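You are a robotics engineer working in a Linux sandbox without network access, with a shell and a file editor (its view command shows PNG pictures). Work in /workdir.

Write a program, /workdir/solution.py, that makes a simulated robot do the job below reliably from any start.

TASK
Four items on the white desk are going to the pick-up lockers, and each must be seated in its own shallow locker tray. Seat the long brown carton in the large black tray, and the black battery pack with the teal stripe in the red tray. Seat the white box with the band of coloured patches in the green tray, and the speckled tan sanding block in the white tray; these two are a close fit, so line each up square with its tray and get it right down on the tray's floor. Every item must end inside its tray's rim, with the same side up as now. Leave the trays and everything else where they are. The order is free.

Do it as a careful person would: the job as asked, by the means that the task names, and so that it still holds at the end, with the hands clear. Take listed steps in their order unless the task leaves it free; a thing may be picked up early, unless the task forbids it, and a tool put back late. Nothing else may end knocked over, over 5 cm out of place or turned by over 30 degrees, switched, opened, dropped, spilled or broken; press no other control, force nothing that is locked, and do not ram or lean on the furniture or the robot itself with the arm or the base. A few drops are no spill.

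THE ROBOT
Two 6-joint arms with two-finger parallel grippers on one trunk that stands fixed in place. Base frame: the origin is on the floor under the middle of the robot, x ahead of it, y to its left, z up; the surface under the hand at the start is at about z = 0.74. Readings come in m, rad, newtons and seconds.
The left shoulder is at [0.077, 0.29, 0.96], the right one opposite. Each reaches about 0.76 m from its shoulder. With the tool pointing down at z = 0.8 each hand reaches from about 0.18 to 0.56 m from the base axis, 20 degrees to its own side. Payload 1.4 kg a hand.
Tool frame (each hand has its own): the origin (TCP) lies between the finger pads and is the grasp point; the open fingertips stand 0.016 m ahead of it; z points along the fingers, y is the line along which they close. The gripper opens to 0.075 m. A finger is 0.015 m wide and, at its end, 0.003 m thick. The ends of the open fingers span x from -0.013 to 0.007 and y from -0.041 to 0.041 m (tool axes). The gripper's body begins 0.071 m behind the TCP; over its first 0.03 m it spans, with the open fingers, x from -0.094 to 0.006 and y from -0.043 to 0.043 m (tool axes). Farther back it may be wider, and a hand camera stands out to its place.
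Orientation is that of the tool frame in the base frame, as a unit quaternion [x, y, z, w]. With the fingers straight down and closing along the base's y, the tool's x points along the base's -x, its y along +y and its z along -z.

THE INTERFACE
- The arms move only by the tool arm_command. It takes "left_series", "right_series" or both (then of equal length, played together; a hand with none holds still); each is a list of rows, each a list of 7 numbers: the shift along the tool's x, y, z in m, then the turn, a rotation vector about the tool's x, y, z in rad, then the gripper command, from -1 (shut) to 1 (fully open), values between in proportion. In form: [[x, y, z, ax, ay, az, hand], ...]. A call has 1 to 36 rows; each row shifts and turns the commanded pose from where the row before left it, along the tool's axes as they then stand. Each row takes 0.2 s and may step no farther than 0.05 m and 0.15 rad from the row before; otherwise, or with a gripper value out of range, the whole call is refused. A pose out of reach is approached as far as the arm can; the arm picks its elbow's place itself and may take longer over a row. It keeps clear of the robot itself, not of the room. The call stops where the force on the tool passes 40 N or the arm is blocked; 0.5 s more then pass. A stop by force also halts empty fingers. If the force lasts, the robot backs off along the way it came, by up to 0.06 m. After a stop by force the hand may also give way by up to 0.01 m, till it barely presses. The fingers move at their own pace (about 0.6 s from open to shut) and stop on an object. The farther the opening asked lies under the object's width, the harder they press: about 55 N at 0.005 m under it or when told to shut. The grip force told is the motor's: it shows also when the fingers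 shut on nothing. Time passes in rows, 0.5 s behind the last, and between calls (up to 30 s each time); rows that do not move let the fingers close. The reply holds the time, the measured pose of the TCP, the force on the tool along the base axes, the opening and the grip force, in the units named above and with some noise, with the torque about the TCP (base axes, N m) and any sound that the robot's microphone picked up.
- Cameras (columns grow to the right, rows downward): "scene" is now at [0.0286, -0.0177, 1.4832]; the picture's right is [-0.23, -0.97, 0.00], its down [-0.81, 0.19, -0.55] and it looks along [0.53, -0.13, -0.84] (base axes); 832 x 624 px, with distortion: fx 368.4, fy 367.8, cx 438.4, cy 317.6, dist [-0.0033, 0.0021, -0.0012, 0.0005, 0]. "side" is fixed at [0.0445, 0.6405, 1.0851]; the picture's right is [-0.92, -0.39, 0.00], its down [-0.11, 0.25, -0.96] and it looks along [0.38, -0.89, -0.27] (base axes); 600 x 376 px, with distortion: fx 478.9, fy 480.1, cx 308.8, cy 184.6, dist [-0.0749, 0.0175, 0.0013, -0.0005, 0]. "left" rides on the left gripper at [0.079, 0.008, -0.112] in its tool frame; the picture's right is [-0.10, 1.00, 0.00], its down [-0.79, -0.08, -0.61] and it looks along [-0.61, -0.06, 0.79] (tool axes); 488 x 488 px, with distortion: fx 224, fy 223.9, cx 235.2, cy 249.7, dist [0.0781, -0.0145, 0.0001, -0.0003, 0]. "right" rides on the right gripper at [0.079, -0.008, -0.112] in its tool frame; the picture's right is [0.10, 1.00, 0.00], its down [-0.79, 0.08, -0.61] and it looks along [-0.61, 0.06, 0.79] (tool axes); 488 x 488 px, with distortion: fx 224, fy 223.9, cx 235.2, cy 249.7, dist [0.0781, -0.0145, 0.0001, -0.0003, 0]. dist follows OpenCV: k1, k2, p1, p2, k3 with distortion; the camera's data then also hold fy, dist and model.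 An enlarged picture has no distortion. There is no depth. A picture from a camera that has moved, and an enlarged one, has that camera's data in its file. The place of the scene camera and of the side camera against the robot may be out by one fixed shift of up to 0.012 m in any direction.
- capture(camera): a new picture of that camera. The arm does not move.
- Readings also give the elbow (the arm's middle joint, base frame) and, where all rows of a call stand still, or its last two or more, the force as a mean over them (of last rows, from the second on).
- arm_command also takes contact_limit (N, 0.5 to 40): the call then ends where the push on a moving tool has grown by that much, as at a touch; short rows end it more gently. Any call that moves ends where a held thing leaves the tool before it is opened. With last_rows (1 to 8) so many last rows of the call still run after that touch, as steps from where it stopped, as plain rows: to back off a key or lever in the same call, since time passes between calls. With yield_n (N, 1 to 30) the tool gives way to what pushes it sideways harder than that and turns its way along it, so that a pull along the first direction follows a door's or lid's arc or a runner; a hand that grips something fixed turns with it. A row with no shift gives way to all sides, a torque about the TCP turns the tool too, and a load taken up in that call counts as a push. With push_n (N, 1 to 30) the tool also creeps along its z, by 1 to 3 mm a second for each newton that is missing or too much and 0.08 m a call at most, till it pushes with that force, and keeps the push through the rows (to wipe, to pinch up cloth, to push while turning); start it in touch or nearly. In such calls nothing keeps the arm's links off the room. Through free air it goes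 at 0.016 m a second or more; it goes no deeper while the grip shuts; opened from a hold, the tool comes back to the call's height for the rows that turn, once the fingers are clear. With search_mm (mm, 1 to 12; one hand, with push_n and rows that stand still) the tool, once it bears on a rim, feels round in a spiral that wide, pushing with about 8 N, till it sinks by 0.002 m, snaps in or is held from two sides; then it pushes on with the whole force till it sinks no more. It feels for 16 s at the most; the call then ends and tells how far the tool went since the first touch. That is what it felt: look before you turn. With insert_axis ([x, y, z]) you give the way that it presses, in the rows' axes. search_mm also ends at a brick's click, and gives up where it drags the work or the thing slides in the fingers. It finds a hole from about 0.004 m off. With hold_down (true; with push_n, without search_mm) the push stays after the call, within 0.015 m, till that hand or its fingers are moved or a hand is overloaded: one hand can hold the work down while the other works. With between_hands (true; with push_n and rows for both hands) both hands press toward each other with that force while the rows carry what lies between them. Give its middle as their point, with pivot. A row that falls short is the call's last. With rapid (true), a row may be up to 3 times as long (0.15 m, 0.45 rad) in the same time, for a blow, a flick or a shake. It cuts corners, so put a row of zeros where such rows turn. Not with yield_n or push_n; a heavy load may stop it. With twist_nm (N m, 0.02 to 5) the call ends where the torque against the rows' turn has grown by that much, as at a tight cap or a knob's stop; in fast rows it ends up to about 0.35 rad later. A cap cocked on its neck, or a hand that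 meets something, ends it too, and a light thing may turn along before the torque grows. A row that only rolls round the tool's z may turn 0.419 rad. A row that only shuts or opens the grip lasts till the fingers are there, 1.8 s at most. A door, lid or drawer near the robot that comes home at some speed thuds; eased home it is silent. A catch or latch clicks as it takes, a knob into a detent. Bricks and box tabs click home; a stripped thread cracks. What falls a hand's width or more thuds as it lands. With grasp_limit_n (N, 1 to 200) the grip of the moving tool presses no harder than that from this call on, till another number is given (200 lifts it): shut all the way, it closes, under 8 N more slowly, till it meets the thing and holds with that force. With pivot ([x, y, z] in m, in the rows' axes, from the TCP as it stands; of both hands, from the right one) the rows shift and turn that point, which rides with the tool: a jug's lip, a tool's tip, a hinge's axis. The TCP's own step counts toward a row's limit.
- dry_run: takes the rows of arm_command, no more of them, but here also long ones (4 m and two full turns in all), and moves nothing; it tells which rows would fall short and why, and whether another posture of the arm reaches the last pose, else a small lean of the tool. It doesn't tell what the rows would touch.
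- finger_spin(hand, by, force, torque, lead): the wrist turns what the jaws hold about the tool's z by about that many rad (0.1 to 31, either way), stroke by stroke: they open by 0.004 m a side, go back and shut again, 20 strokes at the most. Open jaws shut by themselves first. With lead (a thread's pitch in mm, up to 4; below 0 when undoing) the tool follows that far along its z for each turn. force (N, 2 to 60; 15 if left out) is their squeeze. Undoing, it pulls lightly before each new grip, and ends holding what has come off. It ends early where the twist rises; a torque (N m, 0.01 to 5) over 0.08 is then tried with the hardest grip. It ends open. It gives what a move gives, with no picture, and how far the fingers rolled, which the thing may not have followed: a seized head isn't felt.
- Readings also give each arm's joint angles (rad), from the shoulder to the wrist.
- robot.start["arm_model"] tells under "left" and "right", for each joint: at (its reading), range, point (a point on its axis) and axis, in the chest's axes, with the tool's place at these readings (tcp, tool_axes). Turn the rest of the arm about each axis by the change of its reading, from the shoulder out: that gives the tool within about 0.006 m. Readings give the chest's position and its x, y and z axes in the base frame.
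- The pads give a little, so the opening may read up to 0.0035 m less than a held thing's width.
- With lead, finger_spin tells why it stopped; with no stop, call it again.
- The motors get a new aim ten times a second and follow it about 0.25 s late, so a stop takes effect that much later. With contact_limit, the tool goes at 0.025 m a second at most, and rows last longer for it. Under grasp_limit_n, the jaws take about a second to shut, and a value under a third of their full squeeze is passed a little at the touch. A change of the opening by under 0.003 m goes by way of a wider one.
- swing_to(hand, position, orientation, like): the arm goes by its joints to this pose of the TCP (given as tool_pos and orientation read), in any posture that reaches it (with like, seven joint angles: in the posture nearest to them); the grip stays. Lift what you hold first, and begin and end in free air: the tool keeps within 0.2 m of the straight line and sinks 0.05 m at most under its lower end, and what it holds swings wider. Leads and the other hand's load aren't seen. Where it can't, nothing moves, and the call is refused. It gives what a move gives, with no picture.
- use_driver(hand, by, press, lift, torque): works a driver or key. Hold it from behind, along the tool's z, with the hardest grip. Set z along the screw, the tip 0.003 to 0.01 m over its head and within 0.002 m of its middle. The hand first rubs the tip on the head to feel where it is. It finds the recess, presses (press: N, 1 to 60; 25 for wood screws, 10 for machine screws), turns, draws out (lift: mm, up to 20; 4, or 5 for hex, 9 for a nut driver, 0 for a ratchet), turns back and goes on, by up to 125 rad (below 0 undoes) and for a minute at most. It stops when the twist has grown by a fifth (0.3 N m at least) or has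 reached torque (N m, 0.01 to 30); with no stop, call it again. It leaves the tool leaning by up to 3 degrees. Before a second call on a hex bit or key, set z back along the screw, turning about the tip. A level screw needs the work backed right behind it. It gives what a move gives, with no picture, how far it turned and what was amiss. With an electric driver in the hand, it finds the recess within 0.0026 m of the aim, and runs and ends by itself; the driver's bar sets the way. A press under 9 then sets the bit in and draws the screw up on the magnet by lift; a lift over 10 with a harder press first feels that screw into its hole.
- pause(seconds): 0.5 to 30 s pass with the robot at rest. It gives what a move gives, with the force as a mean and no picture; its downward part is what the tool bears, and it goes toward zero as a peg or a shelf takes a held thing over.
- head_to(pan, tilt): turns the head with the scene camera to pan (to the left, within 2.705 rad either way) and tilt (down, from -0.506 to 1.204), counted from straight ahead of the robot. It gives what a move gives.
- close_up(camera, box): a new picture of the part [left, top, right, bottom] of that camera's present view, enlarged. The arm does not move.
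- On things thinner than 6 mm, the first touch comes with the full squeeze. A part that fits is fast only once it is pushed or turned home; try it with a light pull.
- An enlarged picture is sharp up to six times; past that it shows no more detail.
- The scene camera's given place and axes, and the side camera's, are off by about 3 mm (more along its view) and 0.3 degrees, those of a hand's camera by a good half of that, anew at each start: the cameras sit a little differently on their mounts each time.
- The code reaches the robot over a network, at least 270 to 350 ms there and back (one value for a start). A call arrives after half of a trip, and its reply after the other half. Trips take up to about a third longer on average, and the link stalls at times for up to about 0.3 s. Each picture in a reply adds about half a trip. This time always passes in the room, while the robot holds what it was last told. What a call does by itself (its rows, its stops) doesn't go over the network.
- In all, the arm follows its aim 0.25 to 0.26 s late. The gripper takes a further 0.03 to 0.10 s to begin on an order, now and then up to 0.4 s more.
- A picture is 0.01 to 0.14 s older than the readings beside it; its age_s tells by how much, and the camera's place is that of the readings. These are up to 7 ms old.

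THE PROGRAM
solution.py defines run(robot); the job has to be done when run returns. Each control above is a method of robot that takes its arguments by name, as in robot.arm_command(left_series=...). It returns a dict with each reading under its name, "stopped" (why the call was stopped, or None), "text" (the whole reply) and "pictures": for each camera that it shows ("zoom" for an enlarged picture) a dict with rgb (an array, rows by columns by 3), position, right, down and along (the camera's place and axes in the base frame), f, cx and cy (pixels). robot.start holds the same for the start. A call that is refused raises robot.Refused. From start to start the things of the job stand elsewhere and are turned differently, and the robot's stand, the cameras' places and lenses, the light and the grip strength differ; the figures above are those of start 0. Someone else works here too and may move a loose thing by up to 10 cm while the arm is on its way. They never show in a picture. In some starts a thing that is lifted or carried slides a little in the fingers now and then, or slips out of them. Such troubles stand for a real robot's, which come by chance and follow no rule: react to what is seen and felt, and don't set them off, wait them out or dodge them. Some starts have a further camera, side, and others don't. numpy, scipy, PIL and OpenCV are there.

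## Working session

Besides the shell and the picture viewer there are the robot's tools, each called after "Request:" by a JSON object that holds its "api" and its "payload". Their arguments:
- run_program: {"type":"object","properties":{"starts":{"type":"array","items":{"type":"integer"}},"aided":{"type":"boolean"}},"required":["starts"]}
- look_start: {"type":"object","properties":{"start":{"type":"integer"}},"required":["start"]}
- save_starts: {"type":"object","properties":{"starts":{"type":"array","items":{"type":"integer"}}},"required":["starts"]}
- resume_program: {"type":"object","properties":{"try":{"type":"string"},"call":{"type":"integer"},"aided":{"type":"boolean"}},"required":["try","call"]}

Start 0 reads:
t: 0.0
left_tool_pos: [0.3115, 0.1184, 1.0019]
left_orientation: [0.001, 1.0, -0.007, 0.004]
left_wrist_force: [-0.4, 0.0, 0.6]
left_ft_torque: [0.01, 0.03, -0.02]
left_grip_width: 0.075
left_grip_force: 0.1
left_joint angles: [0.546, 0.281, 0.0, 1.414, 1.435, 1.562, 0.545]
left_elbow: [0.1401, 0.2509, 1.214]
right_tool_pos: [0.3712, -0.1899, 0.948]
right_orientation: [0.0, 1.0, 0.003, -0.001]
right_wrist_force: [-0.8, 0.0, -0.2]
right_ft_torque: [0.02, -0.01, 0.03]
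right_grip_width: 0.075
right_grip_force: 0.1
right_joint angles: [0.298, 0.389, 0.0, 1.485, 1.267, 1.564, 0.297]
right_elbow: [0.1749, -0.265, 1.2042]
chest position: [0.0002, 0.0, 0.9601]
chest axes: [[1.0, -0.0002, 0.0], [0.0002, 1.0, 0.0], [0.0, 0.0, 1.0]]
head pan, tilt: [-0.232, 0.993]
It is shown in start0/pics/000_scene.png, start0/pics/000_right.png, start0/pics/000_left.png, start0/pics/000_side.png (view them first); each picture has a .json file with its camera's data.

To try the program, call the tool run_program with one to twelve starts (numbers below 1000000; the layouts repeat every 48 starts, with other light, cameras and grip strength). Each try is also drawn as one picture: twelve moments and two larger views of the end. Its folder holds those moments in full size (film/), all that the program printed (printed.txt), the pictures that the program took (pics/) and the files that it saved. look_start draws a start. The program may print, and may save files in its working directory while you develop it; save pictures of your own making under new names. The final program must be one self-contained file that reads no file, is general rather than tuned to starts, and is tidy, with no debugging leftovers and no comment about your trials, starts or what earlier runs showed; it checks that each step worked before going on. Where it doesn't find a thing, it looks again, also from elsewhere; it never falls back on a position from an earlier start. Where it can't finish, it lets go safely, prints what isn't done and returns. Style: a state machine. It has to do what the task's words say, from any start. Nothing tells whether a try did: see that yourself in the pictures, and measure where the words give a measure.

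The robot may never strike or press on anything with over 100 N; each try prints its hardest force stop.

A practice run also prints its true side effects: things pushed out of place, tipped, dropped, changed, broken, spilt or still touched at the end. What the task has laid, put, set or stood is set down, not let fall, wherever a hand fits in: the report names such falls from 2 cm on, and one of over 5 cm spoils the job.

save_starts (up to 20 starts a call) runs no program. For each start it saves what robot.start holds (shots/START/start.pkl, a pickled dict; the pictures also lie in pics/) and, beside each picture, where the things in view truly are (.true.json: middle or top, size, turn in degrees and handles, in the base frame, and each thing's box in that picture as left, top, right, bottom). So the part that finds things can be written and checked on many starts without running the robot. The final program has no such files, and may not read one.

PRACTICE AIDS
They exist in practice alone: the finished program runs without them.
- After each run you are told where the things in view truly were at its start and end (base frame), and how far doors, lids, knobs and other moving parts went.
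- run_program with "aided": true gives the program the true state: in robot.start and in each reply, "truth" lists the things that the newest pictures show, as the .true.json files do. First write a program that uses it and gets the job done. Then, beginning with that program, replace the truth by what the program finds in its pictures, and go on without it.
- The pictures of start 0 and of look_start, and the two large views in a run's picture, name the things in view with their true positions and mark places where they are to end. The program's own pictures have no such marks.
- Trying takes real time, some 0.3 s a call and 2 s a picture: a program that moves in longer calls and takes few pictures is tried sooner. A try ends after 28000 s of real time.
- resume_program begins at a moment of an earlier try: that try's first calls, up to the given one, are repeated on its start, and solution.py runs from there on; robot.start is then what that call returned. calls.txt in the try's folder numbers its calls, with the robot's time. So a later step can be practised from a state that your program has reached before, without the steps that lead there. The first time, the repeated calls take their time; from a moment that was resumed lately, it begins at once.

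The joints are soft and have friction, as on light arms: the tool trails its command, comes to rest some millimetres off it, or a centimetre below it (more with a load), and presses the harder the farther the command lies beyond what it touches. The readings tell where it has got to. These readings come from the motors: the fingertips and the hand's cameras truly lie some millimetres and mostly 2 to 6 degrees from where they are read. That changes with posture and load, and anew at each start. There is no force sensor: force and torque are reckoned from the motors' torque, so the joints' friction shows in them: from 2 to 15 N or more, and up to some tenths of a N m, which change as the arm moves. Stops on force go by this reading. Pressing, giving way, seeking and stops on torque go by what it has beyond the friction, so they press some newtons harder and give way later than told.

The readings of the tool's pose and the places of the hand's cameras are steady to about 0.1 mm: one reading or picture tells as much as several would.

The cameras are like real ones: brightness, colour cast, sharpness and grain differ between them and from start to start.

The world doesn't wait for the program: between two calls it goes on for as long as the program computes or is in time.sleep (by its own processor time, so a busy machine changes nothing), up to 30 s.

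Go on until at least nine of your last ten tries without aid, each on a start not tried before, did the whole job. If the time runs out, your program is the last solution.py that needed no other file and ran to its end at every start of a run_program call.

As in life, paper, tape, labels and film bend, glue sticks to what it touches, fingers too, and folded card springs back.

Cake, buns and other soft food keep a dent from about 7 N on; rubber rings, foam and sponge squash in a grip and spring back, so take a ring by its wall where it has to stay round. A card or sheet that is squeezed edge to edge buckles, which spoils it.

```bash
cd /workdir; ls -laR . | head -50; for f in start0/pics/*.json; do echo $f; cat $f; echo; done; nproc; free -g; python3 -c "import sys, cv2, scipy, numpy; print(sys.version, cv2.__version__, scipy.__version__, numpy.__version__)"; pip list 2>/dev/null
```

```text
.:
total 16
drwxr-xr-x  4 agent agent 4096 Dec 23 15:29 .
drwxr-xr-x 22 root  root  4096 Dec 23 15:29 ..
drwxr-xr-x  2 agent agent 4096 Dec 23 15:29 pics
drwxr-xr-x  3 agent agent 4096 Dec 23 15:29 start0

./pics:
total 8
drwxr-xr-x 2 agent agent 4096 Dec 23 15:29 .
drwxr-xr-x 4 agent agent 4096 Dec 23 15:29 ..

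./start0:
total 12
drwxr-xr-x 3 agent agent 4096 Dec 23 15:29 .
drwxr-xr-x 4 agent agent 4096 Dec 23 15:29 ..
drwxr-xr-x 2 agent agent 4096 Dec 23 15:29 pics

./start0/pics:
total 1820
drwxr-xr-x 2 agent agent   4096 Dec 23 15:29 .
drwxr-xr-x 3 agent agent   4096 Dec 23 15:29 ..
-rw-r--r-- 1 agent agent    279 Jan  1  1970 000_left.json
-rw-r--r-- 1 agent agent 399241 Jan  1  1970 000_left.png
-rw-r--r-- 1 agent agent    277 Jan  1  1970 000_right.json
-rw-r--r-- 1 agent agent 358504 Jan  1  1970 000_right.png
-rw-r--r-- 1 agent agent    276 Jan  1  1970 000_scene.json
-rw-r--r-- 1 agent agent 722203 Jan  1  1970 000_scene.png
-rw-r--r-- 1 agent agent    278 Jan  1  1970 000_side.json
-rw-r--r-- 1 agent agent 352251 Jan  1  1970 000_side.png
start0/pics/000_left.json
{"position": [0.2321, 0.1281, 1.1145], "right": [0.1005, 0.9948, -0.0134], "down": [0.7834, -0.0709, 0.6174], "along": [0.6132, -0.0726, -0.7865], "f": 224.0, "cx": 235.2, "cy": 249.7, "fy": 223.9, "dist": [0.0781, -0.0145, 0.0001, -0.0003, 0], "model": "radial", "age_s": 0.051}
start0/pics/000_right.json
{"position": [0.2924, -0.1982, 1.0605], "right": [-0.097, 0.9953, 0.0056], "down": [0.7886, 0.0734, 0.6104], "along": [0.6071, 0.0637, -0.7921], "f": 224.0, "cx": 235.2, "cy": 249.7, "fy": 223.9, "dist": [0.0781, -0.0145, 0.0001, -0.0003, 0], "model": "radial", "age_s": 0.048}
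start0/pics/000_scene.json
{"position": [0.0286, -0.0177, 1.4832], "right": [-0.2308, -0.973, 0.0], "down": [-0.8147, 0.1932, -0.5467], "along": [0.532, -0.1262, -0.8373], "f": 368.4, "cx": 438.4, "cy": 317.6, "fy": 367.8, "dist": [-0.0033, 0.0021, -0.0012, 0.0005, 0], "model": "radial", "age_s": 0.02}
start0/pics/000_side.json
{"position": [0.0445, 0.6405, 1.0851], "right": [-0.9195, -0.3932, 0.0], "down": [-0.1064, 0.2487, -0.9627], "along": [0.3785, -0.8852, -0.2705], "f": 478.9, "cx": 308.8, "cy": 184.6, "fy": 480.1, "dist": [-0.0749, 0.0175, 0.0013, -0.0005, 0], "model": "radial", "age_s": 0.089}
2
               total        used        free      shared  buff/cache   available
Mem:               3           0           3           0           0           3
Swap:              0           0           0
3.13.15 (main, Aug  5 2026, 12:25:43) [GCC 15.3.0] 4.12.0 1.16.1 2.3.5
```

View /workdir/start0/pics/000_scene.png

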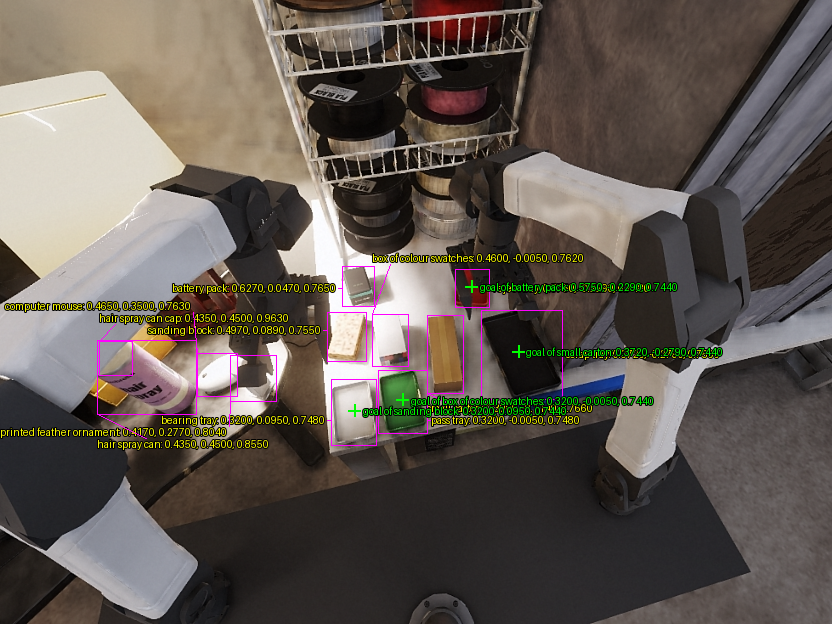

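View /workdir/start0/pics/000_right.png

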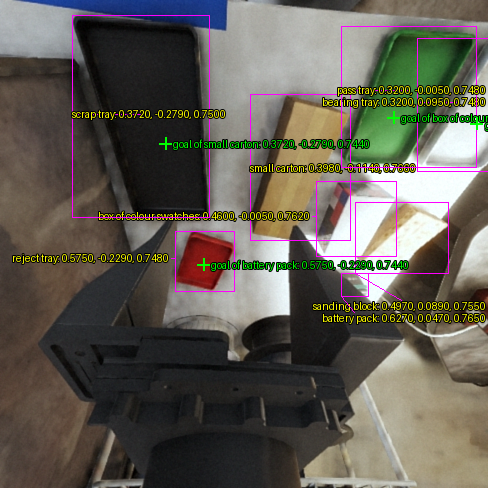

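View /workdir/start0/pics/000_left.png

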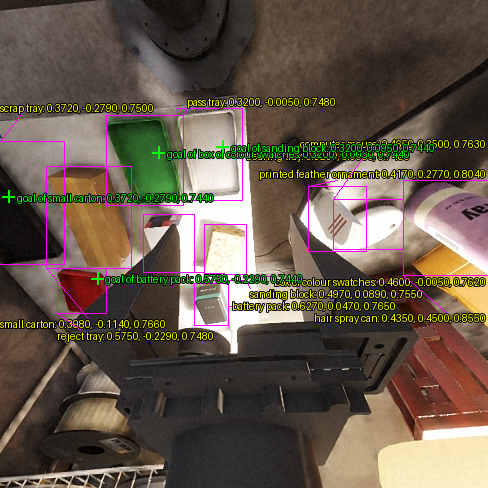

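View /workdir/start0/pics/000_side.png

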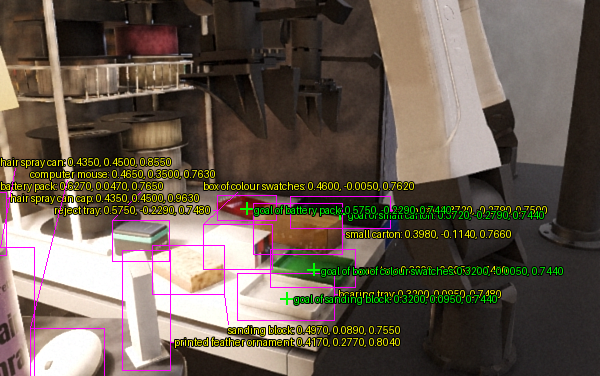

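Request:
{"api": "save_starts", "payload": {"starts": [0,1,2,3,4,5,6,7,8,9,10,11,12,13,14,15,16,17,18,19]}}

```text
shots/0: start.pkl, pics/000_scene.true.json, pics/000_right.true.json, pics/000_left.true.json, pics/000_side.true.json
shots/1: start.pkl, pics/000_scene.true.json, pics/000_right.true.json, pics/000_left.true.json, pics/000_side.true.json
shots/2: start.pkl, pics/000_scene.true.json, pics/000_right.true.json, pics/000_left.true.json, pics/000_side.true.json
shots/3: start.pkl, pics/000_scene.true.json, pics/000_right.true.json, pics/000_left.true.json, pics/000_side.true.json
shots/4: start.pkl, pics/000_scene.true.json, pics/000_right.true.json, pics/000_left.true.json, pics/000_side.true.json
shots/5: start.pkl, pics/000_scene.true.json, pics/000_right.true.json, pics/000_left.true.json, pics/000_side.true.json
shots/6: start.pkl, pics/000_scene.true.json, pics/000_right.true.json, pics/000_left.true.json, pics/000_side.true.json
shots/7: start.pkl, pics/000_scene.true.json, pics/000_right.true.json, pics/000_left.true.json, pics/000_side.true.json
shots/8: start.pkl, pics/000_scene.true.json, pics/000_right.true.json, pics/000_left.true.json, pics/000_side.true.json
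shots/9: start.pkl, pics/000_scene.true.json, pics/000_right.true.json, pics/000_left.true.json, pics/000_side.true.json
shots/10: start.pkl, pics/000_scene.true.json, pics/000_right.true.json, pics/000_left.true.json, pics/000_side.true.json
shots/11: start.pkl, pics/000_scene.true.json, pics/000_right.true.json, pics/000_left.true.json, pics/000_side.true.json
shots/12: start.pkl, pics/000_scene.true.json, pics/000_right.true.json, pics/000_left.true.json, pics/000_side.true.json
shots/13: start.pkl, pics/000_scene.true.json, pics/000_right.true.json, pics/000_left.true.json, pics/000_side.true.json
shots/14: start.pkl, pics/000_scene.true.json, pics/000_right.true.json, pics/000_left.true.json, pics/000_side.true.json
shots/15: start.pkl, pics/000_scene.true.json, pics/000_right.true.json, pics/000_left.true.json, pics/000_side.true.json
shots/16: start.pkl, pics/000_scene.true.json, pics/000_right.true.json, pics/000_left.true.json, pics/000_side.true.json
shots/17: start.pkl, pics/000_scene.true.json, pics/000_right.true.json, pics/000_left.true.json, pics/000_side.true.json
shots/18: start.pkl, pics/000_scene.true.json, pics/000_right.true.json, pics/000_left.true.json, pics/000_side.true.json
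shots/19: start.pkl, pics/000_scene.true.json, pics/000_right.true.json, pics/000_left.true.json, pics/000_side.true.json
```

```bash
cd /workdir; ls shots/0 shots/0/pics; cat shots/0/pics/000_scene.true.json; echo; python3 -c "
import pickle
d=pickle.load(open('shots/0/start.pkl','rb'))
for k,v in d.items():
    if k=='pictures':
        for c,p in v.items():
            print(c,{a:(b if a!='rgb' else b.shape) for a,b in p.items()})
    else: print(k,repr(v))
"
```

```text
shots/0:
pics
start.pkl

shots/0/pics:
000_left.json
000_left.png
000_left.true.json
000_right.json
000_right.png
000_right.true.json
000_scene.json
000_scene.png
000_scene.true.json
000_side.json
000_side.png
000_side.true.json
{"time_s": 0.0, "things": [{"name": "small carton", "centre": [0.398, -0.114, 0.766], "size": [0.16, 0.058, 0.052], "yaw": 172.0, "tilt": 0, "foot_top_z": [0.74, 0.792], "box": [427, 315, 463, 393]}, {"name": "scrap tray", "top": [0.372, -0.279, 0.744], "size": [0.194, 0.104], "yaw": -177.0}, {"name": "box of colour swatches", "centre": [0.46, -0.005, 0.762], "size": [0.1, 0.06, 0.045], "yaw": 0.0, "tilt": 0, "foot_top_z": [0.74, 0.785], "box": [372, 314, 408, 366]}, {"name": "pass tray", "top": [0.32, -0.005, 0.744], "size": [0.114, 0.074], "yaw": 0.0}, {"name": "sanding block", "centre": [0.497, 0.089, 0.755], "size": [0.11, 0.062, 0.03], "yaw": -19.0, "tilt": 0, "foot_top_z": [0.74, 0.77], "box": [327, 312, 366, 361]}, {"name": "bearing tray", "top": [0.32, 0.095, 0.744], "size": [0.114, 0.074], "yaw": 0.0}, {"name": "battery pack", "centre": [0.627, 0.047, 0.765], "size": [0.056, 0.08, 0.05], "yaw": -83.0, "tilt": 0, "foot_top_z": [0.74, 0.79], "box": [342, 266, 374, 306]}, {"name": "reject tray", "top": [0.575, -0.229, 0.744], "size": [0.114, 0.074], "yaw": 163.0}, {"name":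 "scrap tray", "centre": [0.372, -0.279, 0.75], "size": [0.2, 0.11, 0.02], "yaw": -177.0, "tilt": 0, "foot_top_z": [0.74, 0.76], "box": [481, 310, 562, 399]}, {"name": "bearing tray", "centre": [0.32, 0.095, 0.748], "size": [0.12, 0.08, 0.016], "yaw": 0.0, "tilt": 0, "foot_top_z": [0.74, 0.756], "box": [331, 379, 376, 445]}, {"name": "printed feather ornament", "centre": [0.417, 0.277, 0.804], "size": [0.048, 0.04, 0.129], "yaw": -30.0, "tilt": 0, "foot_top_z": [0.74, 0.869], "box": [230, 355, 276, 401]}, {"name": "pass tray", "centre": [0.32, -0.005, 0.748], "size": [0.12, 0.08, 0.016], "yaw": 0.0, "tilt": 0, "foot_top_z": [0.74, 0.756], "box": [378, 370, 427, 433]}, {"name": "reject tray", "centre": [0.575, -0.229, 0.748], "size": [0.12, 0.08, 0.016], "yaw": 163.0, "tilt": 0, "foot_top_z": [0.74, 0.756], "box": [455, 269, 489, 307]}, {"name": "hair spray can cap", "centre": [0.435, 0.45, 0.963], "size": [0.073, 0.071, 0.055], "yaw": -82.0, "tilt": 0, "foot_top_z": [0.935, 0.99], "box": [99, 341, 132, 375]}, {"name": "computer mouse", "centre": [0.465, 0.35, 0.763], "size": [0.115, 0.068, 0.046], "yaw": -65.0, "tilt": 0, "foot_top_z": [0.74, 0.786], "box": [197, 353, 237, 396]}, {"name": "hair spray can", "centre": [0.435, 0.45, 0.855], "size": [0.072, 0.072, 0.231], "yaw": -82.0, "tilt": 0, "foot_top_z": [0.74, 0.971], "box": [97, 340, 196, 414]}]}
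stopped None
text 't: 0.0\nleft_tool_pos: [0.3115, 0.1184, 1.0019]\nleft_orientation: [0.001, 1.0, -0.007, 0.004]\nleft_wrist_force: [-0.4, 0.0, 0.6]\nleft_ft_torque: [0.01, 0.03, -0.02]\nleft_grip_width: 0.075\nleft_grip_force: 0.1\nleft_joint angles: [0.546, 0.281, 0.0, 1.414, 1.435, 1.562, 0.545]\nleft_elbow: [0.1401, 0.2509, 1.214]\nright_tool_pos: [0.3712, -0.1899, 0.948]\nright_orientation: [0.0, 1.0, 0.003, -0.001]\nright_wrist_force: [-0.8, 0.0, -0.2]\nright_ft_torque: [0.02, -0.01, 0.03]\nright_grip_width: 0.075\nright_grip_force: 0.1\nright_joint angles: [0.298, 0.389, 0.0, 1.485, 1.267, 1.564, 0.297]\nright_elbow: [0.1749, -0.265, 1.2042]\nchest position: [0.0002, 0.0, 0.9601]\nchest axes: [[1.0, -0.0002, 0.0], [0.0002, 1.0, 0.0], [0.0, 0.0, 1.0]]\nhead pan, tilt: [-0.232, 0.993]'
t 0.0
left_tool_pos [0.3115, 0.1184, 1.0019]
left_orientation [0.001, 1.0, -0.007, 0.004]
left_wrist_force [-0.4, 0.0, 0.6]
left_ft_torque [0.01, 0.03, -0.02]
left_grip_width 0.075
left_grip_force 0.1
left_joint angles [0.546, 0.281, 0.0, 1.414, 1.435, 1.562, 0.545]
left_elbow [0.1401, 0.2509, 1.214]
right_tool_pos [0.3712, -0.1899, 0.948]
right_orientation [0.0, 1.0, 0.003, -0.001]
right_wrist_force [-0.8, 0.0, -0.2]
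right_ft_torque [0.02, -0.01, 0.03]
right_grip_width 0.075
right_grip_force 0.1
right_joint angles [0.298, 0.389, 0.0, 1.485, 1.267, 1.564, 0.297]
right_elbow [0.1749, -0.265, 1.2042]
chest position [0.0002, 0.0, 0.9601]
chest axes [[1.0, -0.0002, 0.0], [0.0002, 1.0, 0.0], [0.0, 0.0, 1.0]]
head pan, tilt [-0.232, 0.993]
scene {'position': array([ 0.0286, -0.0177,  1.4832]), 'right': array([-0.2308, -0.973 ,  0.    ]), 'down': array([-0.8147,  0.1932, -0.5467]), 'along': array([ 0.532 , -0.1262, -0.8373]), 'f': 368.4, 'cx': 438.4, 'cy': 317.6, 'fy': 367.8, 'dist': array([-0.0033,  0.0021, -0.0012,  0.0005,  0.    ]), 'model': 'radial', 'age_s': 0.02, 'rgb': (624, 832, 3)}
right {'position': array([ 0.2924, -0.1982,  1.0605]), 'right': array([-0.097 ,  0.9953,  0.0056]), 'down': array([0.7886, 0.0734, 0.6104]), 'along': array([ 0.6071,  0.0637, -0.7921]), 'f': 224.0, 'cx': 235.2, 'cy': 249.7, 'fy': 223.9, 'dist': array([ 0.0781, -0.0145,  0.0001, -0.0003,  0.    ]), 'model': 'radial', 'age_s': 0.048, 'rgb': (488, 488, 3)}
left {'position': array([0.2321, 0.1281, 1.1145]), 'right': array([ 0.1005,  0.9948, -0.0134]), 'down': array([ 0.7834, -0.0709,  0.6174]), 'along': array([ 0.6132, -0.0726, -0.7865]), 'f': 224.0, 'cx': 235.2, 'cy': 249.7, 'fy': 223.9, 'dist': array([ 0.0781, -0.0145,  0.0001, -0.0003,  0.    ]), 'model': 'radial', 'age_s': 0.051, 'rgb': (488, 488, 3)}
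side {'position': array([0.0445, 0.6405, 1.0851]), 'right': array([-0.9195, -0.3932,  0.    ]), 'down': array([-0.1064,  0.2487, -0.9627]), 'along': array([ 0.3785, -0.8852, -0.2705]), 'f': 478.9, 'cx': 308.8, 'cy': 184.6, 'fy': 480.1, 'dist': array([-0.0749,  0.0175,  0.0013, -0.0005,  0.    ]), 'model': 'radial', 'age_s': 0.089, 'rgb': (376, 600, 3)}
arm_model {'left': {'at': [0.54716, 0.2817, 0.0, 1.41372, 1.43379, 1.56259, 0.54507], 'range': [[-2.58309, 3.01942], [-1.53589, 2.05949], [0.0, 0.0], [0.03491, 3.05433], [-1.53589, 1.53589], [0.03491, 3.10669], [-2.05949, 2.05949]], 'point': [[0.06, 0.3, -0.0409], [0.0771, 0.2896, 0.0], [0.0771, 0.2896, 0.0], [0.1397, 0.2514, 0.2536], [0.3537, 0.1211, 0.2827], [0.3883, 0.1001, 0.2092], [0.3547, 0.1201, 0.1734]], 'axis': [[0.0, 0.0, -1.0], [0.5202, 0.8541, 0.0], [0.0, 0.0, 0.0], [0.5202, 0.8541, 0.0], [0.5202, 0.8541, 0.0], [0.854, -0.5202, 0.0123], [-0.0062, 0.0134, 0.9999]], 'slides': [False, False, False, False, False, False, False], 'tcp': [0.3116, 0.1185, 0.0421], 'tool_axes': [[-1.0, 0.0021, -0.0062], [0.0021, 0.9999, -0.0134], [0.0062, -0.0134, -0.9999]]}, 'right': {'at': [0.29775, 0.38921, 0.0, 1.48458, 1.26798, 1.56434, 0.29723], 'range': [[-2.58309, 3.01942], [-1.53589, 2.05949], [0.0, 0.0], [0.03491, 3.05433], [-1.53589, 1.53589], [0.03491, 3.10669], [-2.05949, 2.05949]], 'point': [[0.06, -0.3, -0.0409], [0.0791, -0.2941, 0.0], [0.0791, -0.2941, 0.0], [0.1749, -0.2647, 0.2443], [0.4155, -0.1909, 0.2284], [0.4533, -0.1793, 0.1544], [0.4155, -0.1907, 0.1191]], 'axis': [[0.0, 0.0, 1.0], [-0.2934, 0.956, 0.0], [0.0, 0.0, 0.0], [-0.2934, 0.956, 0.0], [-0.2934, 0.956, 0.0], [-0.956, -0.2934, 0.0002], [-0.0021, 0.006, -1.0]], 'slides': [False, False, False, False, False, False, False], 'tcp': [0.3712, -0.1899, -0.0118],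 'tool_axes': [[-1.0, -0.0006, 0.0021], [-0.0006, 1.0, 0.006], [-0.0021, 0.006, -1.0]]}}
```

View /workdir/shots/0/pics/000_scene.png

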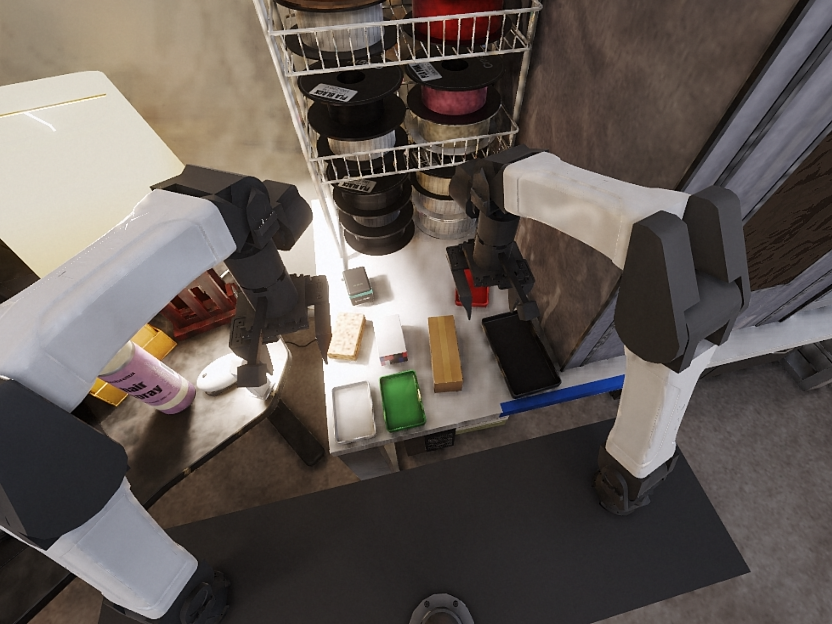

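```bash
cd /workdir; cat > tab.py <<'E'
import json,glob,pickle,sys,os
for s in sorted(int(x) for x in os.listdir('shots')):
    T={}
    for f in glob.glob(f'shots/{s}/pics/*.true.json'):
        for t in json.load(open(f))['things']:
            if 'centre' in t: T[t['name']]=t
    d=pickle.load(open(f'shots/{s}/start.pkl','rb'))
    print(s,list(d['pictures']),d['left_tool_pos'],d['right_tool_pos'],d['chest position'],d['head pan, tilt'],d['pictures']['scene']['position'],d['pictures']['scene']['f'],d['pictures']['left']['f'])
    for n in ['small carton','scrap tray','battery pack','reject tray','box of colour swatches','pass tray','sanding block','bearing tray']:
        t=T.pop(n,None)
        print('    ',n.ljust(24),t and (t['centre'],t['size'],t['yaw']))
    print('    ',[(n,t['centre']) for n,t in T.items()])
E
python3 tab.py
```

```text
0 ['scene', 'right', 'left', 'side'] [0.3115, 0.1184, 1.0019] [0.3712, -0.1899, 0.948] [0.0002, 0.0, 0.9601] [-0.232, 0.993] [ 0.0286 -0.0177  1.4832] 368.4 224.0
     small carton             ([0.398, -0.114, 0.766], [0.16, 0.058, 0.052], 172.0)
     scrap tray               ([0.372, -0.279, 0.75], [0.2, 0.11, 0.02], -177.0)
     battery pack             ([0.627, 0.047, 0.765], [0.056, 0.08, 0.05], -83.0)
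     reject tray              ([0.575, -0.229, 0.748], [0.12, 0.08, 0.016], 163.0)
     box of colour swatches   ([0.46, -0.005, 0.762], [0.1, 0.06, 0.045], 0.0)
     pass tray                ([0.32, -0.005, 0.748], [0.12, 0.08, 0.016], 0.0)
     sanding block            ([0.497, 0.089, 0.755], [0.11, 0.062, 0.03], -19.0)
     bearing tray             ([0.32, 0.095, 0.748], [0.12, 0.08, 0.016], 0.0)
     [('printed feather ornament', [0.417, 0.277, 0.804]), ('hair spray can cap', [0.435, 0.45, 0.963]), ('computer mouse', [0.465, 0.35, 0.763]), ('hair spray can', [0.435, 0.45, 0.855])]
1 ['scene', 'right', 'left', 'side'] [0.3621, 0.1534, 0.9491] [0.3641, -0.1552, 0.9518] [0.0001, -0.0001, 0.96] [-0.243, 1.038] [ 0.0251 -0.0176  1.4797] 343.4 224.0
     small carton             ([0.423, -0.088, 0.766], [0.16, 0.058, 0.052], -173.0)
     scrap tray               ([0.539, -0.211, 0.75], [0.2, 0.11, 0.02], 175.0)
     battery pack             ([0.691, 0.04, 0.765], [0.056, 0.08, 0.05], -82.0)
     reject tray              ([0.57, -0.07, 0.748], [0.12, 0.08, 0.016], -90.0)
     box of colour swatches   ([0.562, 0.065, 0.762], [0.1, 0.06, 0.045], -172.0)
     pass tray                ([0.37, 0.045, 0.748], [0.12, 0.08, 0.016], 0.0)
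     sanding block            ([0.522, 0.166, 0.755], [0.11, 0.062, 0.03], 174.0)
     bearing tray             ([0.37, 0.145, 0.748], [0.12, 0.08, 0.016], 0.0)
     [('printed feather ornament', [0.467, 0.327, 0.804]), ('computer mouse', [0.515, 0.4, 0.763]), ('hair spray can cap', [0.485, 0.5, 0.963]), ('hair spray can', [0.485, 0.5, 0.855])]
2 ['scene', 'right', 'left', 'side'] [0.3087, 0.1185, 0.9748] [0.293, -0.1601, 1.0077] [-0.0001, 0.0001, 0.9601] [-0.075, 1.096] [ 0.0226 -0.0052  1.4757] 330.9 224.0
     small carton             ([0.418, -0.067, 0.766], [0.16, 0.058, 0.052], -15.0)
     scrap tray               ([0.435, -0.225, 0.75], [0.2, 0.11, 0.02], -2.0)
     battery pack             ([0.694, 0.029, 0.765], [0.056, 0.08, 0.05], -47.0)
     reject tray              None
     box of colour swatches   ([0.559, 0.005, 0.762], [0.1, 0.06, 0.045], -90.0)
     pass tray                ([0.37, 0.045, 0.748], [0.12, 0.08, 0.016], 0.0)
     sanding block            ([0.582, 0.131, 0.755], [0.11, 0.062, 0.03], 8.0)
     bearing tray             ([0.357, 0.153, 0.748], [0.12, 0.08, 0.016], 178.0)
     [('printed feather ornament', [0.467, 0.327, 0.804]), ('computer mouse', [0.515, 0.4, 0.763]), ('hair spray can cap', [0.485, 0.5, 0.963]), ('left tent flap', [0.361, -0.577, 1.138])]
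3 ['scene', 'right', 'left', 'side'] [0.3471, 0.1817, 0.9483] [0.2206, -0.4902, 1.0106] [0.0, 0.0002, 0.96] [0.279, 1.07] [0.0221 0.0196 1.4775] 346.8 224.0
     small carton             ([0.413, -0.04, 0.766], [0.16, 0.058, 0.052], -1.0)
     scrap tray               ([0.42, -0.16, 0.75], [0.2, 0.11, 0.02], 0.0)
     battery pack             ([0.552, 0.007, 0.765], [0.056, 0.08, 0.05], 179.0)
     reject tray              None
     box of colour swatches   ([0.51, 0.095, 0.762], [0.1, 0.06, 0.045], 0.0)
     pass tray                ([0.348, 0.074, 0.748], [0.12, 0.08, 0.016], 85.0)
     sanding block            ([0.576, 0.206, 0.755], [0.11, 0.062, 0.03], -6.0)
     bearing tray             ([0.366, 0.196, 0.748], [0.12, 0.08, 0.016], 175.0)
     [('left tent flap', [0.361, -0.527, 1.138]), ('left tent hem', [0.361, -0.528, 0.78]), ('printed feather ornament', [0.467, 0.377, 0.804]), ('computer mouse', [0.515, 0.45, 0.763]), ('hair spray can cap', [0.485, 0.55, 0.963])]
4 ['scene', 'right', 'left', 'side'] [0.3199, 0.0945, 0.9781] [0.3382, -0.2022, 0.9483] [0.0, -0.0002, 0.96] [-0.206, 0.97] [ 0.0306 -0.0161  1.485 ] 449.0 224.0
     small carton             ([0.406, -0.128, 0.766], [0.16, 0.058, 0.052], -151.0)
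     scrap tray               ([0.42, -0.26, 0.75], [0.2, 0.11, 0.02], 0.0)
     battery pack             ([0.64, 0.01, 0.765], [0.056, 0.08, 0.05], -90.0)
     reject tray              ([0.616, -0.124, 0.748], [0.12, 0.08, 0.016], 112.0)
     box of colour swatches   ([0.51, -0.005, 0.762], [0.1, 0.06, 0.045], 0.0)
     pass tray                ([0.37, -0.005, 0.748], [0.12, 0.08, 0.016], 0.0)
     sanding block            ([0.604, 0.107, 0.755], [0.11, 0.062, 0.03], -23.0)
     bearing tray             ([0.37, 0.115, 0.748], [0.12, 0.08, 0.016], 9.0)
     [('printed feather ornament', [0.467, 0.277, 0.804]), ('computer mouse', [0.515, 0.35, 0.763]), ('hair spray can cap', [0.485, 0.45, 0.963]), ('hair spray can', [0.485, 0.45, 0.855])]
5 ['scene', 'right', 'left', 'side'] [0.3133, 0.1195, 0.9488] [0.2913, -0.1632, 0.9795] [0.0002, 0.0001, 0.96] [0.094, 1.051] [0.026  0.0068 1.4789] 437.8 224.0
     small carton             ([0.421, -0.146, 0.766], [0.16, 0.058, 0.052], 4.0)
     scrap tray               ([0.489, -0.267, 0.75], [0.2, 0.11, 0.02], -175.0)
     battery pack             ([0.737, -0.089, 0.765], [0.056, 0.08, 0.05], -33.0)
     reject tray              ([0.602, -0.132, 0.748], [0.12, 0.08, 0.016], -161.0)
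     box of colour swatches   ([0.614, -0.003, 0.762], [0.1, 0.06, 0.045], 174.0)
     pass tray                ([0.42, -0.005, 0.748], [0.12, 0.08, 0.016], 0.0)
     sanding block            ([0.645, 0.084, 0.755], [0.11, 0.062, 0.03], -3.0)
     bearing tray             ([0.396, 0.097, 0.748], [0.12, 0.08, 0.016], 4.0)
     [('printed feather ornament', [0.517, 0.277, 0.804]), ('computer mouse', [0.565, 0.35, 0.763]), ('hair spray can cap', [0.535, 0.45, 0.963]), ('hair spray can', [0.535, 0.45, 0.855])]
6 ['scene', 'right', 'left', 'side'] [0.3165, 0.0952, 0.9484] [0.3833, -0.2236, 0.9485] [0.0, -0.0001, 0.9601] [0.126, 1.058] [0.0252 0.009  1.4784] 377.1 224.0
     small carton             ([0.383, -0.13, 0.766], [0.16, 0.058, 0.052], 171.0)
     scrap tray               ([0.451, -0.256, 0.75], [0.2, 0.11, 0.02], -175.0)
     battery pack             ([0.583, 0.067, 0.765], [0.056, 0.08, 0.05], 88.0)
     reject tray              ([0.601, -0.071, 0.748], [0.12, 0.08, 0.016], -162.0)
     box of colour swatches   ([0.46, -0.005, 0.762], [0.1, 0.06, 0.045], 0.0)
     pass tray                ([0.32, -0.005, 0.748], [0.12, 0.08, 0.016], 0.0)
     sanding block            ([0.479, 0.102, 0.755], [0.11, 0.062, 0.03], -81.0)
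     bearing tray             ([0.32, 0.095, 0.748], [0.12, 0.08, 0.016], 0.0)
     [('printed feather ornament', [0.417, 0.277, 0.804]), ('computer mouse', [0.465, 0.35, 0.763]), ('hair spray can cap', [0.435, 0.45, 0.963]), ('hair spray can', [0.435, 0.45, 0.855])]
7 ['scene', 'right', 'left', 'side'] [0.3072, 0.1319, 1.0068] [0.3818, -0.1927, 0.9478] [0.0, -0.0002, 0.9601] [-0.201, 0.883] [ 0.0364 -0.0167  1.492 ] 349.5 224.0
     small carton             ([0.421, -0.103, 0.766], [0.16, 0.058, 0.052], -180.0)
     scrap tray               ([0.471, -0.251, 0.75], [0.2, 0.11, 0.02], -178.0)
     battery pack             ([0.675, -0.126, 0.765], [0.056, 0.08, 0.05], -2.0)
     reject tray              ([0.57, -0.12, 0.748], [0.12, 0.08, 0.016], -90.0)
     box of colour swatches   ([0.474, 0.0, 0.762], [0.1, 0.06, 0.045], 89.0)
     pass tray                ([0.37, -0.005, 0.748], [0.12, 0.08, 0.016], 0.0)
     sanding block            ([0.651, 0.103, 0.755], [0.11, 0.062, 0.03], -142.0)
     bearing tray             ([0.353, 0.096, 0.748], [0.12, 0.08, 0.016], -177.0)
     [('printed feather ornament', [0.467, 0.277, 0.804]), ('hair spray can cap', [0.485, 0.45, 0.963]), ('computer mouse', [0.515, 0.35, 0.763]), ('hair spray can', [0.485, 0.45, 0.855])]
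8 ['scene', 'right', 'left', 'side'] [0.3075, 0.131, 0.9958] [0.3601, -0.2232, 0.9834] [-0.0001, -0.0001, 0.9598] [-0.454, 0.934] [ 0.0266 -0.0353  1.4878] 408.3 224.0
     small carton             ([0.486, -0.108, 0.766], [0.16, 0.058, 0.052], -2.0)
     scrap tray               ([0.392, -0.268, 0.75], [0.2, 0.11, 0.02], 159.0)
     battery pack             ([0.645, 0.076, 0.765], [0.056, 0.08, 0.05], 41.0)
     reject tray              ([0.662, -0.178, 0.748], [0.12, 0.08, 0.016], -8.0)
     box of colour swatches   ([0.531, 0.0, 0.762], [0.1, 0.06, 0.045], 88.0)
     pass tray                ([0.37, -0.005, 0.748], [0.12, 0.08, 0.016], 0.0)
     sanding block            ([0.52, 0.1, 0.755], [0.11, 0.062, 0.03], 0.0)
     bearing tray             ([0.356, 0.096, 0.748], [0.12, 0.08, 0.016], -3.0)
     [('printed feather ornament', [0.467, 0.277, 0.804]), ('hair spray can cap', [0.485, 0.45, 0.963]), ('computer mouse', [0.515, 0.35, 0.763]), ('hair spray can', [0.485, 0.45, 0.855])]
9 ['scene', 'right', 'left', 'side'] [0.3484, 0.1876, 0.9489] [0.3002, -0.1447, 0.981] [-0.0001, 0.0, 0.96] [-0.236, 1.049] [ 0.0245 -0.0169  1.479 ] 354.2 224.0
     small carton             ([0.404, -0.07, 0.766], [0.16, 0.058, 0.052], -169.0)
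     scrap tray               ([0.42, -0.21, 0.75], [0.2, 0.11, 0.02], 0.0)
     battery pack             ([0.678, 0.07, 0.765], [0.056, 0.08, 0.05], -59.0)
     reject tray              None
     box of colour swatches   ([0.519, 0.038, 0.762], [0.1, 0.06, 0.045], -1.0)
     pass tray                ([0.37, 0.045, 0.748], [0.12, 0.08, 0.016], 0.0)
     sanding block            ([0.541, 0.145, 0.755], [0.11, 0.062, 0.03], 33.0)
     bearing tray             ([0.37, 0.145, 0.748], [0.12, 0.08, 0.016], 0.0)
     [('printed feather ornament', [0.467, 0.327, 0.804]), ('computer mouse', [0.515, 0.4, 0.763]), ('hair spray can cap', [0.485, 0.5, 0.963]), ('hair spray can', [0.485, 0.5, 0.855]), ('table lamp', [0.695, 0.456, 0.981])]
10 ['scene', 'right', 'left', 'side'] [0.32, 0.0915, 0.9491] [0.3334, -0.2106, 0.9485] [0.0003, 0.0, 0.9598] [-0.073, 0.866] [ 0.039  -0.0062  1.4935] 403.1 224.0
     small carton             ([0.404, -0.139, 0.766], [0.16, 0.058, 0.052], 172.0)
     scrap tray               ([0.42, -0.26, 0.75], [0.2, 0.11, 0.02], 0.0)
     battery pack             ([0.699, 0.044, 0.765], [0.056, 0.08, 0.05], -113.0)
     reject tray              ([0.629, -0.227, 0.748], [0.12, 0.08, 0.016], -10.0)
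     box of colour swatches   ([0.572, -0.064, 0.762], [0.1, 0.06, 0.045], 175.0)
     pass tray                ([0.387, -0.021, 0.748], [0.12, 0.08, 0.016], -34.0)
     sanding block            ([0.57, 0.089, 0.755], [0.11, 0.062, 0.03], -80.0)
     bearing tray             ([0.389, 0.106, 0.748], [0.12, 0.08, 0.016], 178.0)
     [('printed feather ornament', [0.467, 0.277, 0.804]), ('computer mouse', [0.515, 0.35, 0.763]), ('hair spray can cap', [0.485, 0.45, 0.963]), ('hair spray can', [0.485, 0.45, 0.855])]
11 ['scene', 'right', 'left', 'side'] [0.3835, 0.1989, 0.9483] [0.363, -0.152, 0.9479] [0.0001, 0.0002, 0.9598] [-0.337, 0.888] [ 0.0331 -0.0277  1.4916] 445.8 224.0
     small carton             ([0.468, -0.067, 0.766], [0.16, 0.058, 0.052], -15.0)
     scrap tray               ([0.458, -0.23, 0.75], [0.2, 0.11, 0.02], -166.0)
     battery pack             ([0.697, 0.035, 0.765], [0.056, 0.08, 0.05], -144.0)
     reject tray              ([0.629, -0.137, 0.748], [0.12, 0.08, 0.016], 84.0)
     box of colour swatches   ([0.56, 0.045, 0.762], [0.1, 0.06, 0.045], 0.0)
     pass tray                ([0.42, 0.045, 0.748], [0.12, 0.08, 0.016], 0.0)
     sanding block            ([0.618, 0.159, 0.755], [0.11, 0.062, 0.03], -23.0)
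     bearing tray             ([0.42, 0.145, 0.748], [0.12, 0.08, 0.016], 0.0)
     [('printed feather ornament', [0.517, 0.327, 0.804]), ('computer mouse', [0.565, 0.4, 0.763]), ('hair spray can cap', [0.535, 0.5, 0.963]), ('hair spray can', [0.535, 0.5, 0.855])]
12 ['scene', 'right', 'left', 'side'] [0.3, 0.1448, 1.0179] [0.3176, -0.1004, 0.9487] [-0.0, -0.0002, 0.96] [-0.363, 1.185] [ 0.0115 -0.0219  1.4699] 344.1 224.0
     small carton             ([0.426, -0.056, 0.766], [0.16, 0.058, 0.052], 1.0)
     scrap tray               ([0.42, -0.21, 0.75], [0.2, 0.11, 0.02], 0.0)
     battery pack             ([0.637, 0.138, 0.765], [0.056, 0.08, 0.05], -177.0)
     reject tray              ([0.662, -0.092, 0.748], [0.12, 0.08, 0.016], -168.0)
     box of colour swatches   ([0.509, 0.065, 0.762], [0.1, 0.06, 0.045], -10.0)
     pass tray                ([0.37, 0.045, 0.748], [0.12, 0.08, 0.016], 0.0)
     sanding block            ([0.52, 0.15, 0.755], [0.11, 0.062, 0.03], 0.0)
     bearing tray             ([0.37, 0.145, 0.748], [0.12, 0.08, 0.016], 0.0)
     [('printed feather ornament', [0.467, 0.327, 0.804]), ('hair spray can cap', [0.485, 0.5, 0.963]), ('computer mouse', [0.515, 0.4, 0.763]), ('hair spray can', [0.485, 0.5, 0.855])]
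13 ['scene', 'right', 'left', 'side'] [0.3174, 0.1019, 0.9484] [0.3041, -0.1374, 0.9898] [0.0, 0.0001, 0.9601] [-0.241, 0.923] [ 0.0331 -0.0195  1.4888] 340.1 224.0
     small carton             ([0.326, -0.053, 0.766], [0.16, 0.058, 0.052], -177.0)
     scrap tray               ([0.346, -0.231, 0.75], [0.2, 0.11, 0.02], 23.0)
     battery pack             ([0.599, -0.025, 0.765], [0.056, 0.08, 0.05], 155.0)
     reject tray              ([0.557, -0.13, 0.748], [0.12, 0.08, 0.016], 176.0)
     box of colour swatches   ([0.48, 0.054, 0.762], [0.1, 0.06, 0.045], 21.0)
     pass tray                ([0.32, 0.045, 0.748], [0.12, 0.08, 0.016], 0.0)
     sanding block            ([0.548, 0.165, 0.755], [0.11, 0.062, 0.03], -16.0)
     bearing tray             ([0.32, 0.145, 0.748], [0.12, 0.08, 0.016], 0.0)
     [('printed feather ornament', [0.417, 0.327, 0.804]), ('computer mouse', [0.465, 0.4, 0.763]), ('hair spray can cap', [0.435, 0.5, 0.963]), ('hair spray can', [0.435, 0.5, 0.855])]
14 ['scene', 'right', 'left', 'side'] [0.3019, 0.1452, 0.995] [0.3168, -0.1067, 0.9793] [0.0001, 0.0, 0.9601] [0.173, 1.126] [0.0195 0.0114 1.4737] 409.8 224.0
     small carton             ([0.391, -0.107, 0.766], [0.16, 0.058, 0.052], -3.0)
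     scrap tray               ([0.45, -0.233, 0.75], [0.2, 0.11, 0.02], 3.0)
     battery pack             ([0.668, 0.058, 0.765], [0.056, 0.08, 0.05], -97.0)
     reject tray              ([0.657, -0.06, 0.748], [0.12, 0.08, 0.016], -56.0)
     box of colour swatches   ([0.512, 0.061, 0.762], [0.1, 0.06, 0.045], -3.0)
     pass tray                ([0.37, 0.045, 0.748], [0.12, 0.08, 0.016], 0.0)
     sanding block            ([0.618, 0.159, 0.755], [0.11, 0.062, 0.03], -19.0)
     bearing tray             ([0.37, 0.145, 0.748], [0.12, 0.08, 0.016], 0.0)
     [('printed feather ornament', [0.467, 0.327, 0.804]), ('hair spray can cap', [0.485, 0.5, 0.963]), ('computer mouse', [0.515, 0.4, 0.763]), ('hair spray can', [0.485, 0.5, 0.855])]
15 ['scene', 'right', 'left', 'side'] [0.3648, 0.1528, 0.9494] [0.3006, -0.1415, 1.0028] [-0.0002, -0.0003, 0.9599] [-0.25, 0.991] [ 0.0284 -0.019   1.4833] 446.4 224.0
     small carton             ([0.344, -0.14, 0.766], [0.16, 0.058, 0.052], -37.0)
     scrap tray               ([0.344, -0.289, 0.75], [0.2, 0.11, 0.02], -5.0)
     battery pack             ([0.593, 0.078, 0.765], [0.056, 0.08, 0.05], -81.0)
     reject tray              None
     box of colour swatches   ([0.46, -0.005, 0.762], [0.1, 0.06, 0.045], 0.0)
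     pass tray                ([0.32, -0.005, 0.748], [0.12, 0.08, 0.016], 0.0)
     sanding block            ([0.456, 0.104, 0.755], [0.11, 0.062, 0.03], -159.0)
     bearing tray             ([0.32, 0.095, 0.748], [0.12, 0.08, 0.016], 0.0)
     [('printed feather ornament', [0.417, 0.277, 0.804]), ('computer mouse', [0.465, 0.35, 0.763]), ('hair spray can cap', [0.435, 0.45, 0.963]), ('hair spray can', [0.435, 0.45, 0.855]), ('table lamp', [0.645, 0.406, 0.981])]
16 ['scene', 'right', 'left', 'side'] [0.3627, 0.158, 0.9492] [0.3043, -0.1338, 0.993] [0.0001, 0.0, 0.9599] [-0.188, 0.911] [ 0.0348 -0.0154  1.4897] 405.0 224.0
     small carton             ([0.388, -0.062, 0.766], [0.16, 0.058, 0.052], -12.0)
     scrap tray               ([0.418, -0.228, 0.75], [0.2, 0.11, 0.02], -167.0)
     battery pack             ([0.693, 0.025, 0.765], [0.056, 0.08, 0.05], -147.0)
     reject tray              None
     box of colour swatches   ([0.51, 0.045, 0.762], [0.1, 0.06, 0.045], 0.0)
     pass tray                ([0.37, 0.045, 0.748], [0.12, 0.08, 0.016], 0.0)
     sanding block            ([0.507, 0.155, 0.755], [0.11, 0.062, 0.03], -58.0)
     bearing tray             ([0.37, 0.145, 0.748], [0.12, 0.08, 0.016], 0.0)
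     [('printed feather ornament', [0.467, 0.327, 0.804]), ('computer mouse', [0.515, 0.4, 0.763]), ('hair spray can cap', [0.485, 0.5, 0.963]), ('hair spray can', [0.485, 0.5, 0.855]), ('table lamp', [0.695, 0.456, 0.981])]
17 ['scene', 'right', 'left', 'side'] [0.3124, 0.1185, 0.9896] [0.3066, -0.1321, 0.9728] [0.0001, -0.0001, 0.9598] [-0.01, 1.107] [ 2.200e-02 -8.000e-04  1.475e+00] 359.8 224.0
     small carton             ([0.417, -0.142, 0.766], [0.16, 0.058, 0.052], 165.0)
     scrap tray               ([0.42, -0.26, 0.75], [0.2, 0.11, 0.02], 0.0)
     battery pack             ([0.673, 0.09, 0.765], [0.056, 0.08, 0.05], -110.0)
     reject tray              ([0.597, -0.187, 0.748], [0.12, 0.08, 0.016], -86.0)
     box of colour swatches   ([0.528, -0.002, 0.762], [0.1, 0.06, 0.045], -16.0)
     pass tray                ([0.354, -0.012, 0.748], [0.12, 0.08, 0.016], -7.0)
     sanding block            ([0.52, 0.1, 0.755], [0.11, 0.062, 0.03], 0.0)
     bearing tray             ([0.387, 0.105, 0.748], [0.12, 0.08, 0.016], -174.0)
     [('printed feather ornament', [0.467, 0.277, 0.804]), ('hair spray can cap', [0.485, 0.45, 0.963]), ('computer mouse', [0.515, 0.35, 0.763]), ('hair spray can', [0.485, 0.45, 0.855])]
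18 ['scene', 'right', 'left', 'side'] [0.3094, 0.1218, 0.9787] [0.3327, -0.2114, 0.9485] [0.0001, 0.0002, 0.9601] [-0.01, 0.97] [ 3.2200e-02 -8.0000e-04  1.4849e+00] 422.4 224.0
     small carton             ([0.381, -0.131, 0.766], [0.16, 0.058, 0.052], -170.0)
     scrap tray               ([0.36, -0.281, 0.75], [0.2, 0.11, 0.02], -13.0)
     battery pack             ([0.591, 0.068, 0.765], [0.056, 0.08, 0.05], 6.0)
     reject tray              ([0.61, -0.136, 0.748], [0.12, 0.08, 0.016], 168.0)
     box of colour swatches   ([0.47, -0.015, 0.762], [0.1, 0.06, 0.045], -52.0)
     pass tray                ([0.305, -0.01, 0.748], [0.12, 0.08, 0.016], -171.0)
     sanding block            ([0.484, 0.113, 0.755], [0.11, 0.062, 0.03], 20.0)
     bearing tray             ([0.338, 0.1, 0.748], [0.12, 0.08, 0.016], 7.0)
     [('printed feather ornament', [0.417, 0.277, 0.804]), ('hair spray can cap', [0.435, 0.45, 0.963]), ('computer mouse', [0.465, 0.35, 0.763]), ('hair spray can', [0.435, 0.45, 0.855])]
19 ['scene', 'right', 'left', 'side'] [0.3254, 0.0716, 0.9487] [0.2889, -0.1648, 1.0111] [-0.0001, -0.0002, 0.9601] [-0.15, 0.909] [ 0.0354 -0.0123  1.4898] 337.1 224.0
     small carton             ([0.376, -0.151, 0.766], [0.16, 0.058, 0.052], -176.0)
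     scrap tray               ([0.41, -0.278, 0.75], [0.2, 0.11, 0.02], 16.0)
     battery pack             ([0.685, -0.058, 0.765], [0.056, 0.08, 0.05], -117.0)
     reject tray              ([0.61, -0.197, 0.748], [0.12, 0.08, 0.016], 14.0)
     box of colour swatches   ([0.495, -0.038, 0.762], [0.1, 0.06, 0.045], 170.0)
     pass tray                ([0.365, -0.015, 0.748], [0.12, 0.08, 0.016], -3.0)
     sanding block            ([0.617, 0.11, 0.755], [0.11, 0.062, 0.03], -91.0)
     bearing tray             ([0.37, 0.095, 0.748], [0.12, 0.08, 0.016], 0.0)
     [('printed feather ornament', [0.467, 0.277, 0.804]), ('computer mouse', [0.515, 0.35, 0.763]), ('hair spray can cap', [0.485, 0.45, 0.963]), ('hair spray can', [0.485, 0.45, 0.855])]
```

```bash
cd /workdir; mkdir -p v; python3 -c "
import cv2,numpy as np
for k,ss in enumerate([range(0,6),range(6,12),range(12,18)]):
    ims=[cv2.imread(f'shots/{s}/pics/000_scene.png') for s in ss]
    ims=[cv2.resize(i,(666,500),interpolation=cv2.INTER_AREA) for i in ims]
    cv2.imwrite(f'v/m{k}.png',np.vstack([np.hstack(ims[:3]),np.hstack(ims[3:])]))
"
```

```text
(no output)
```

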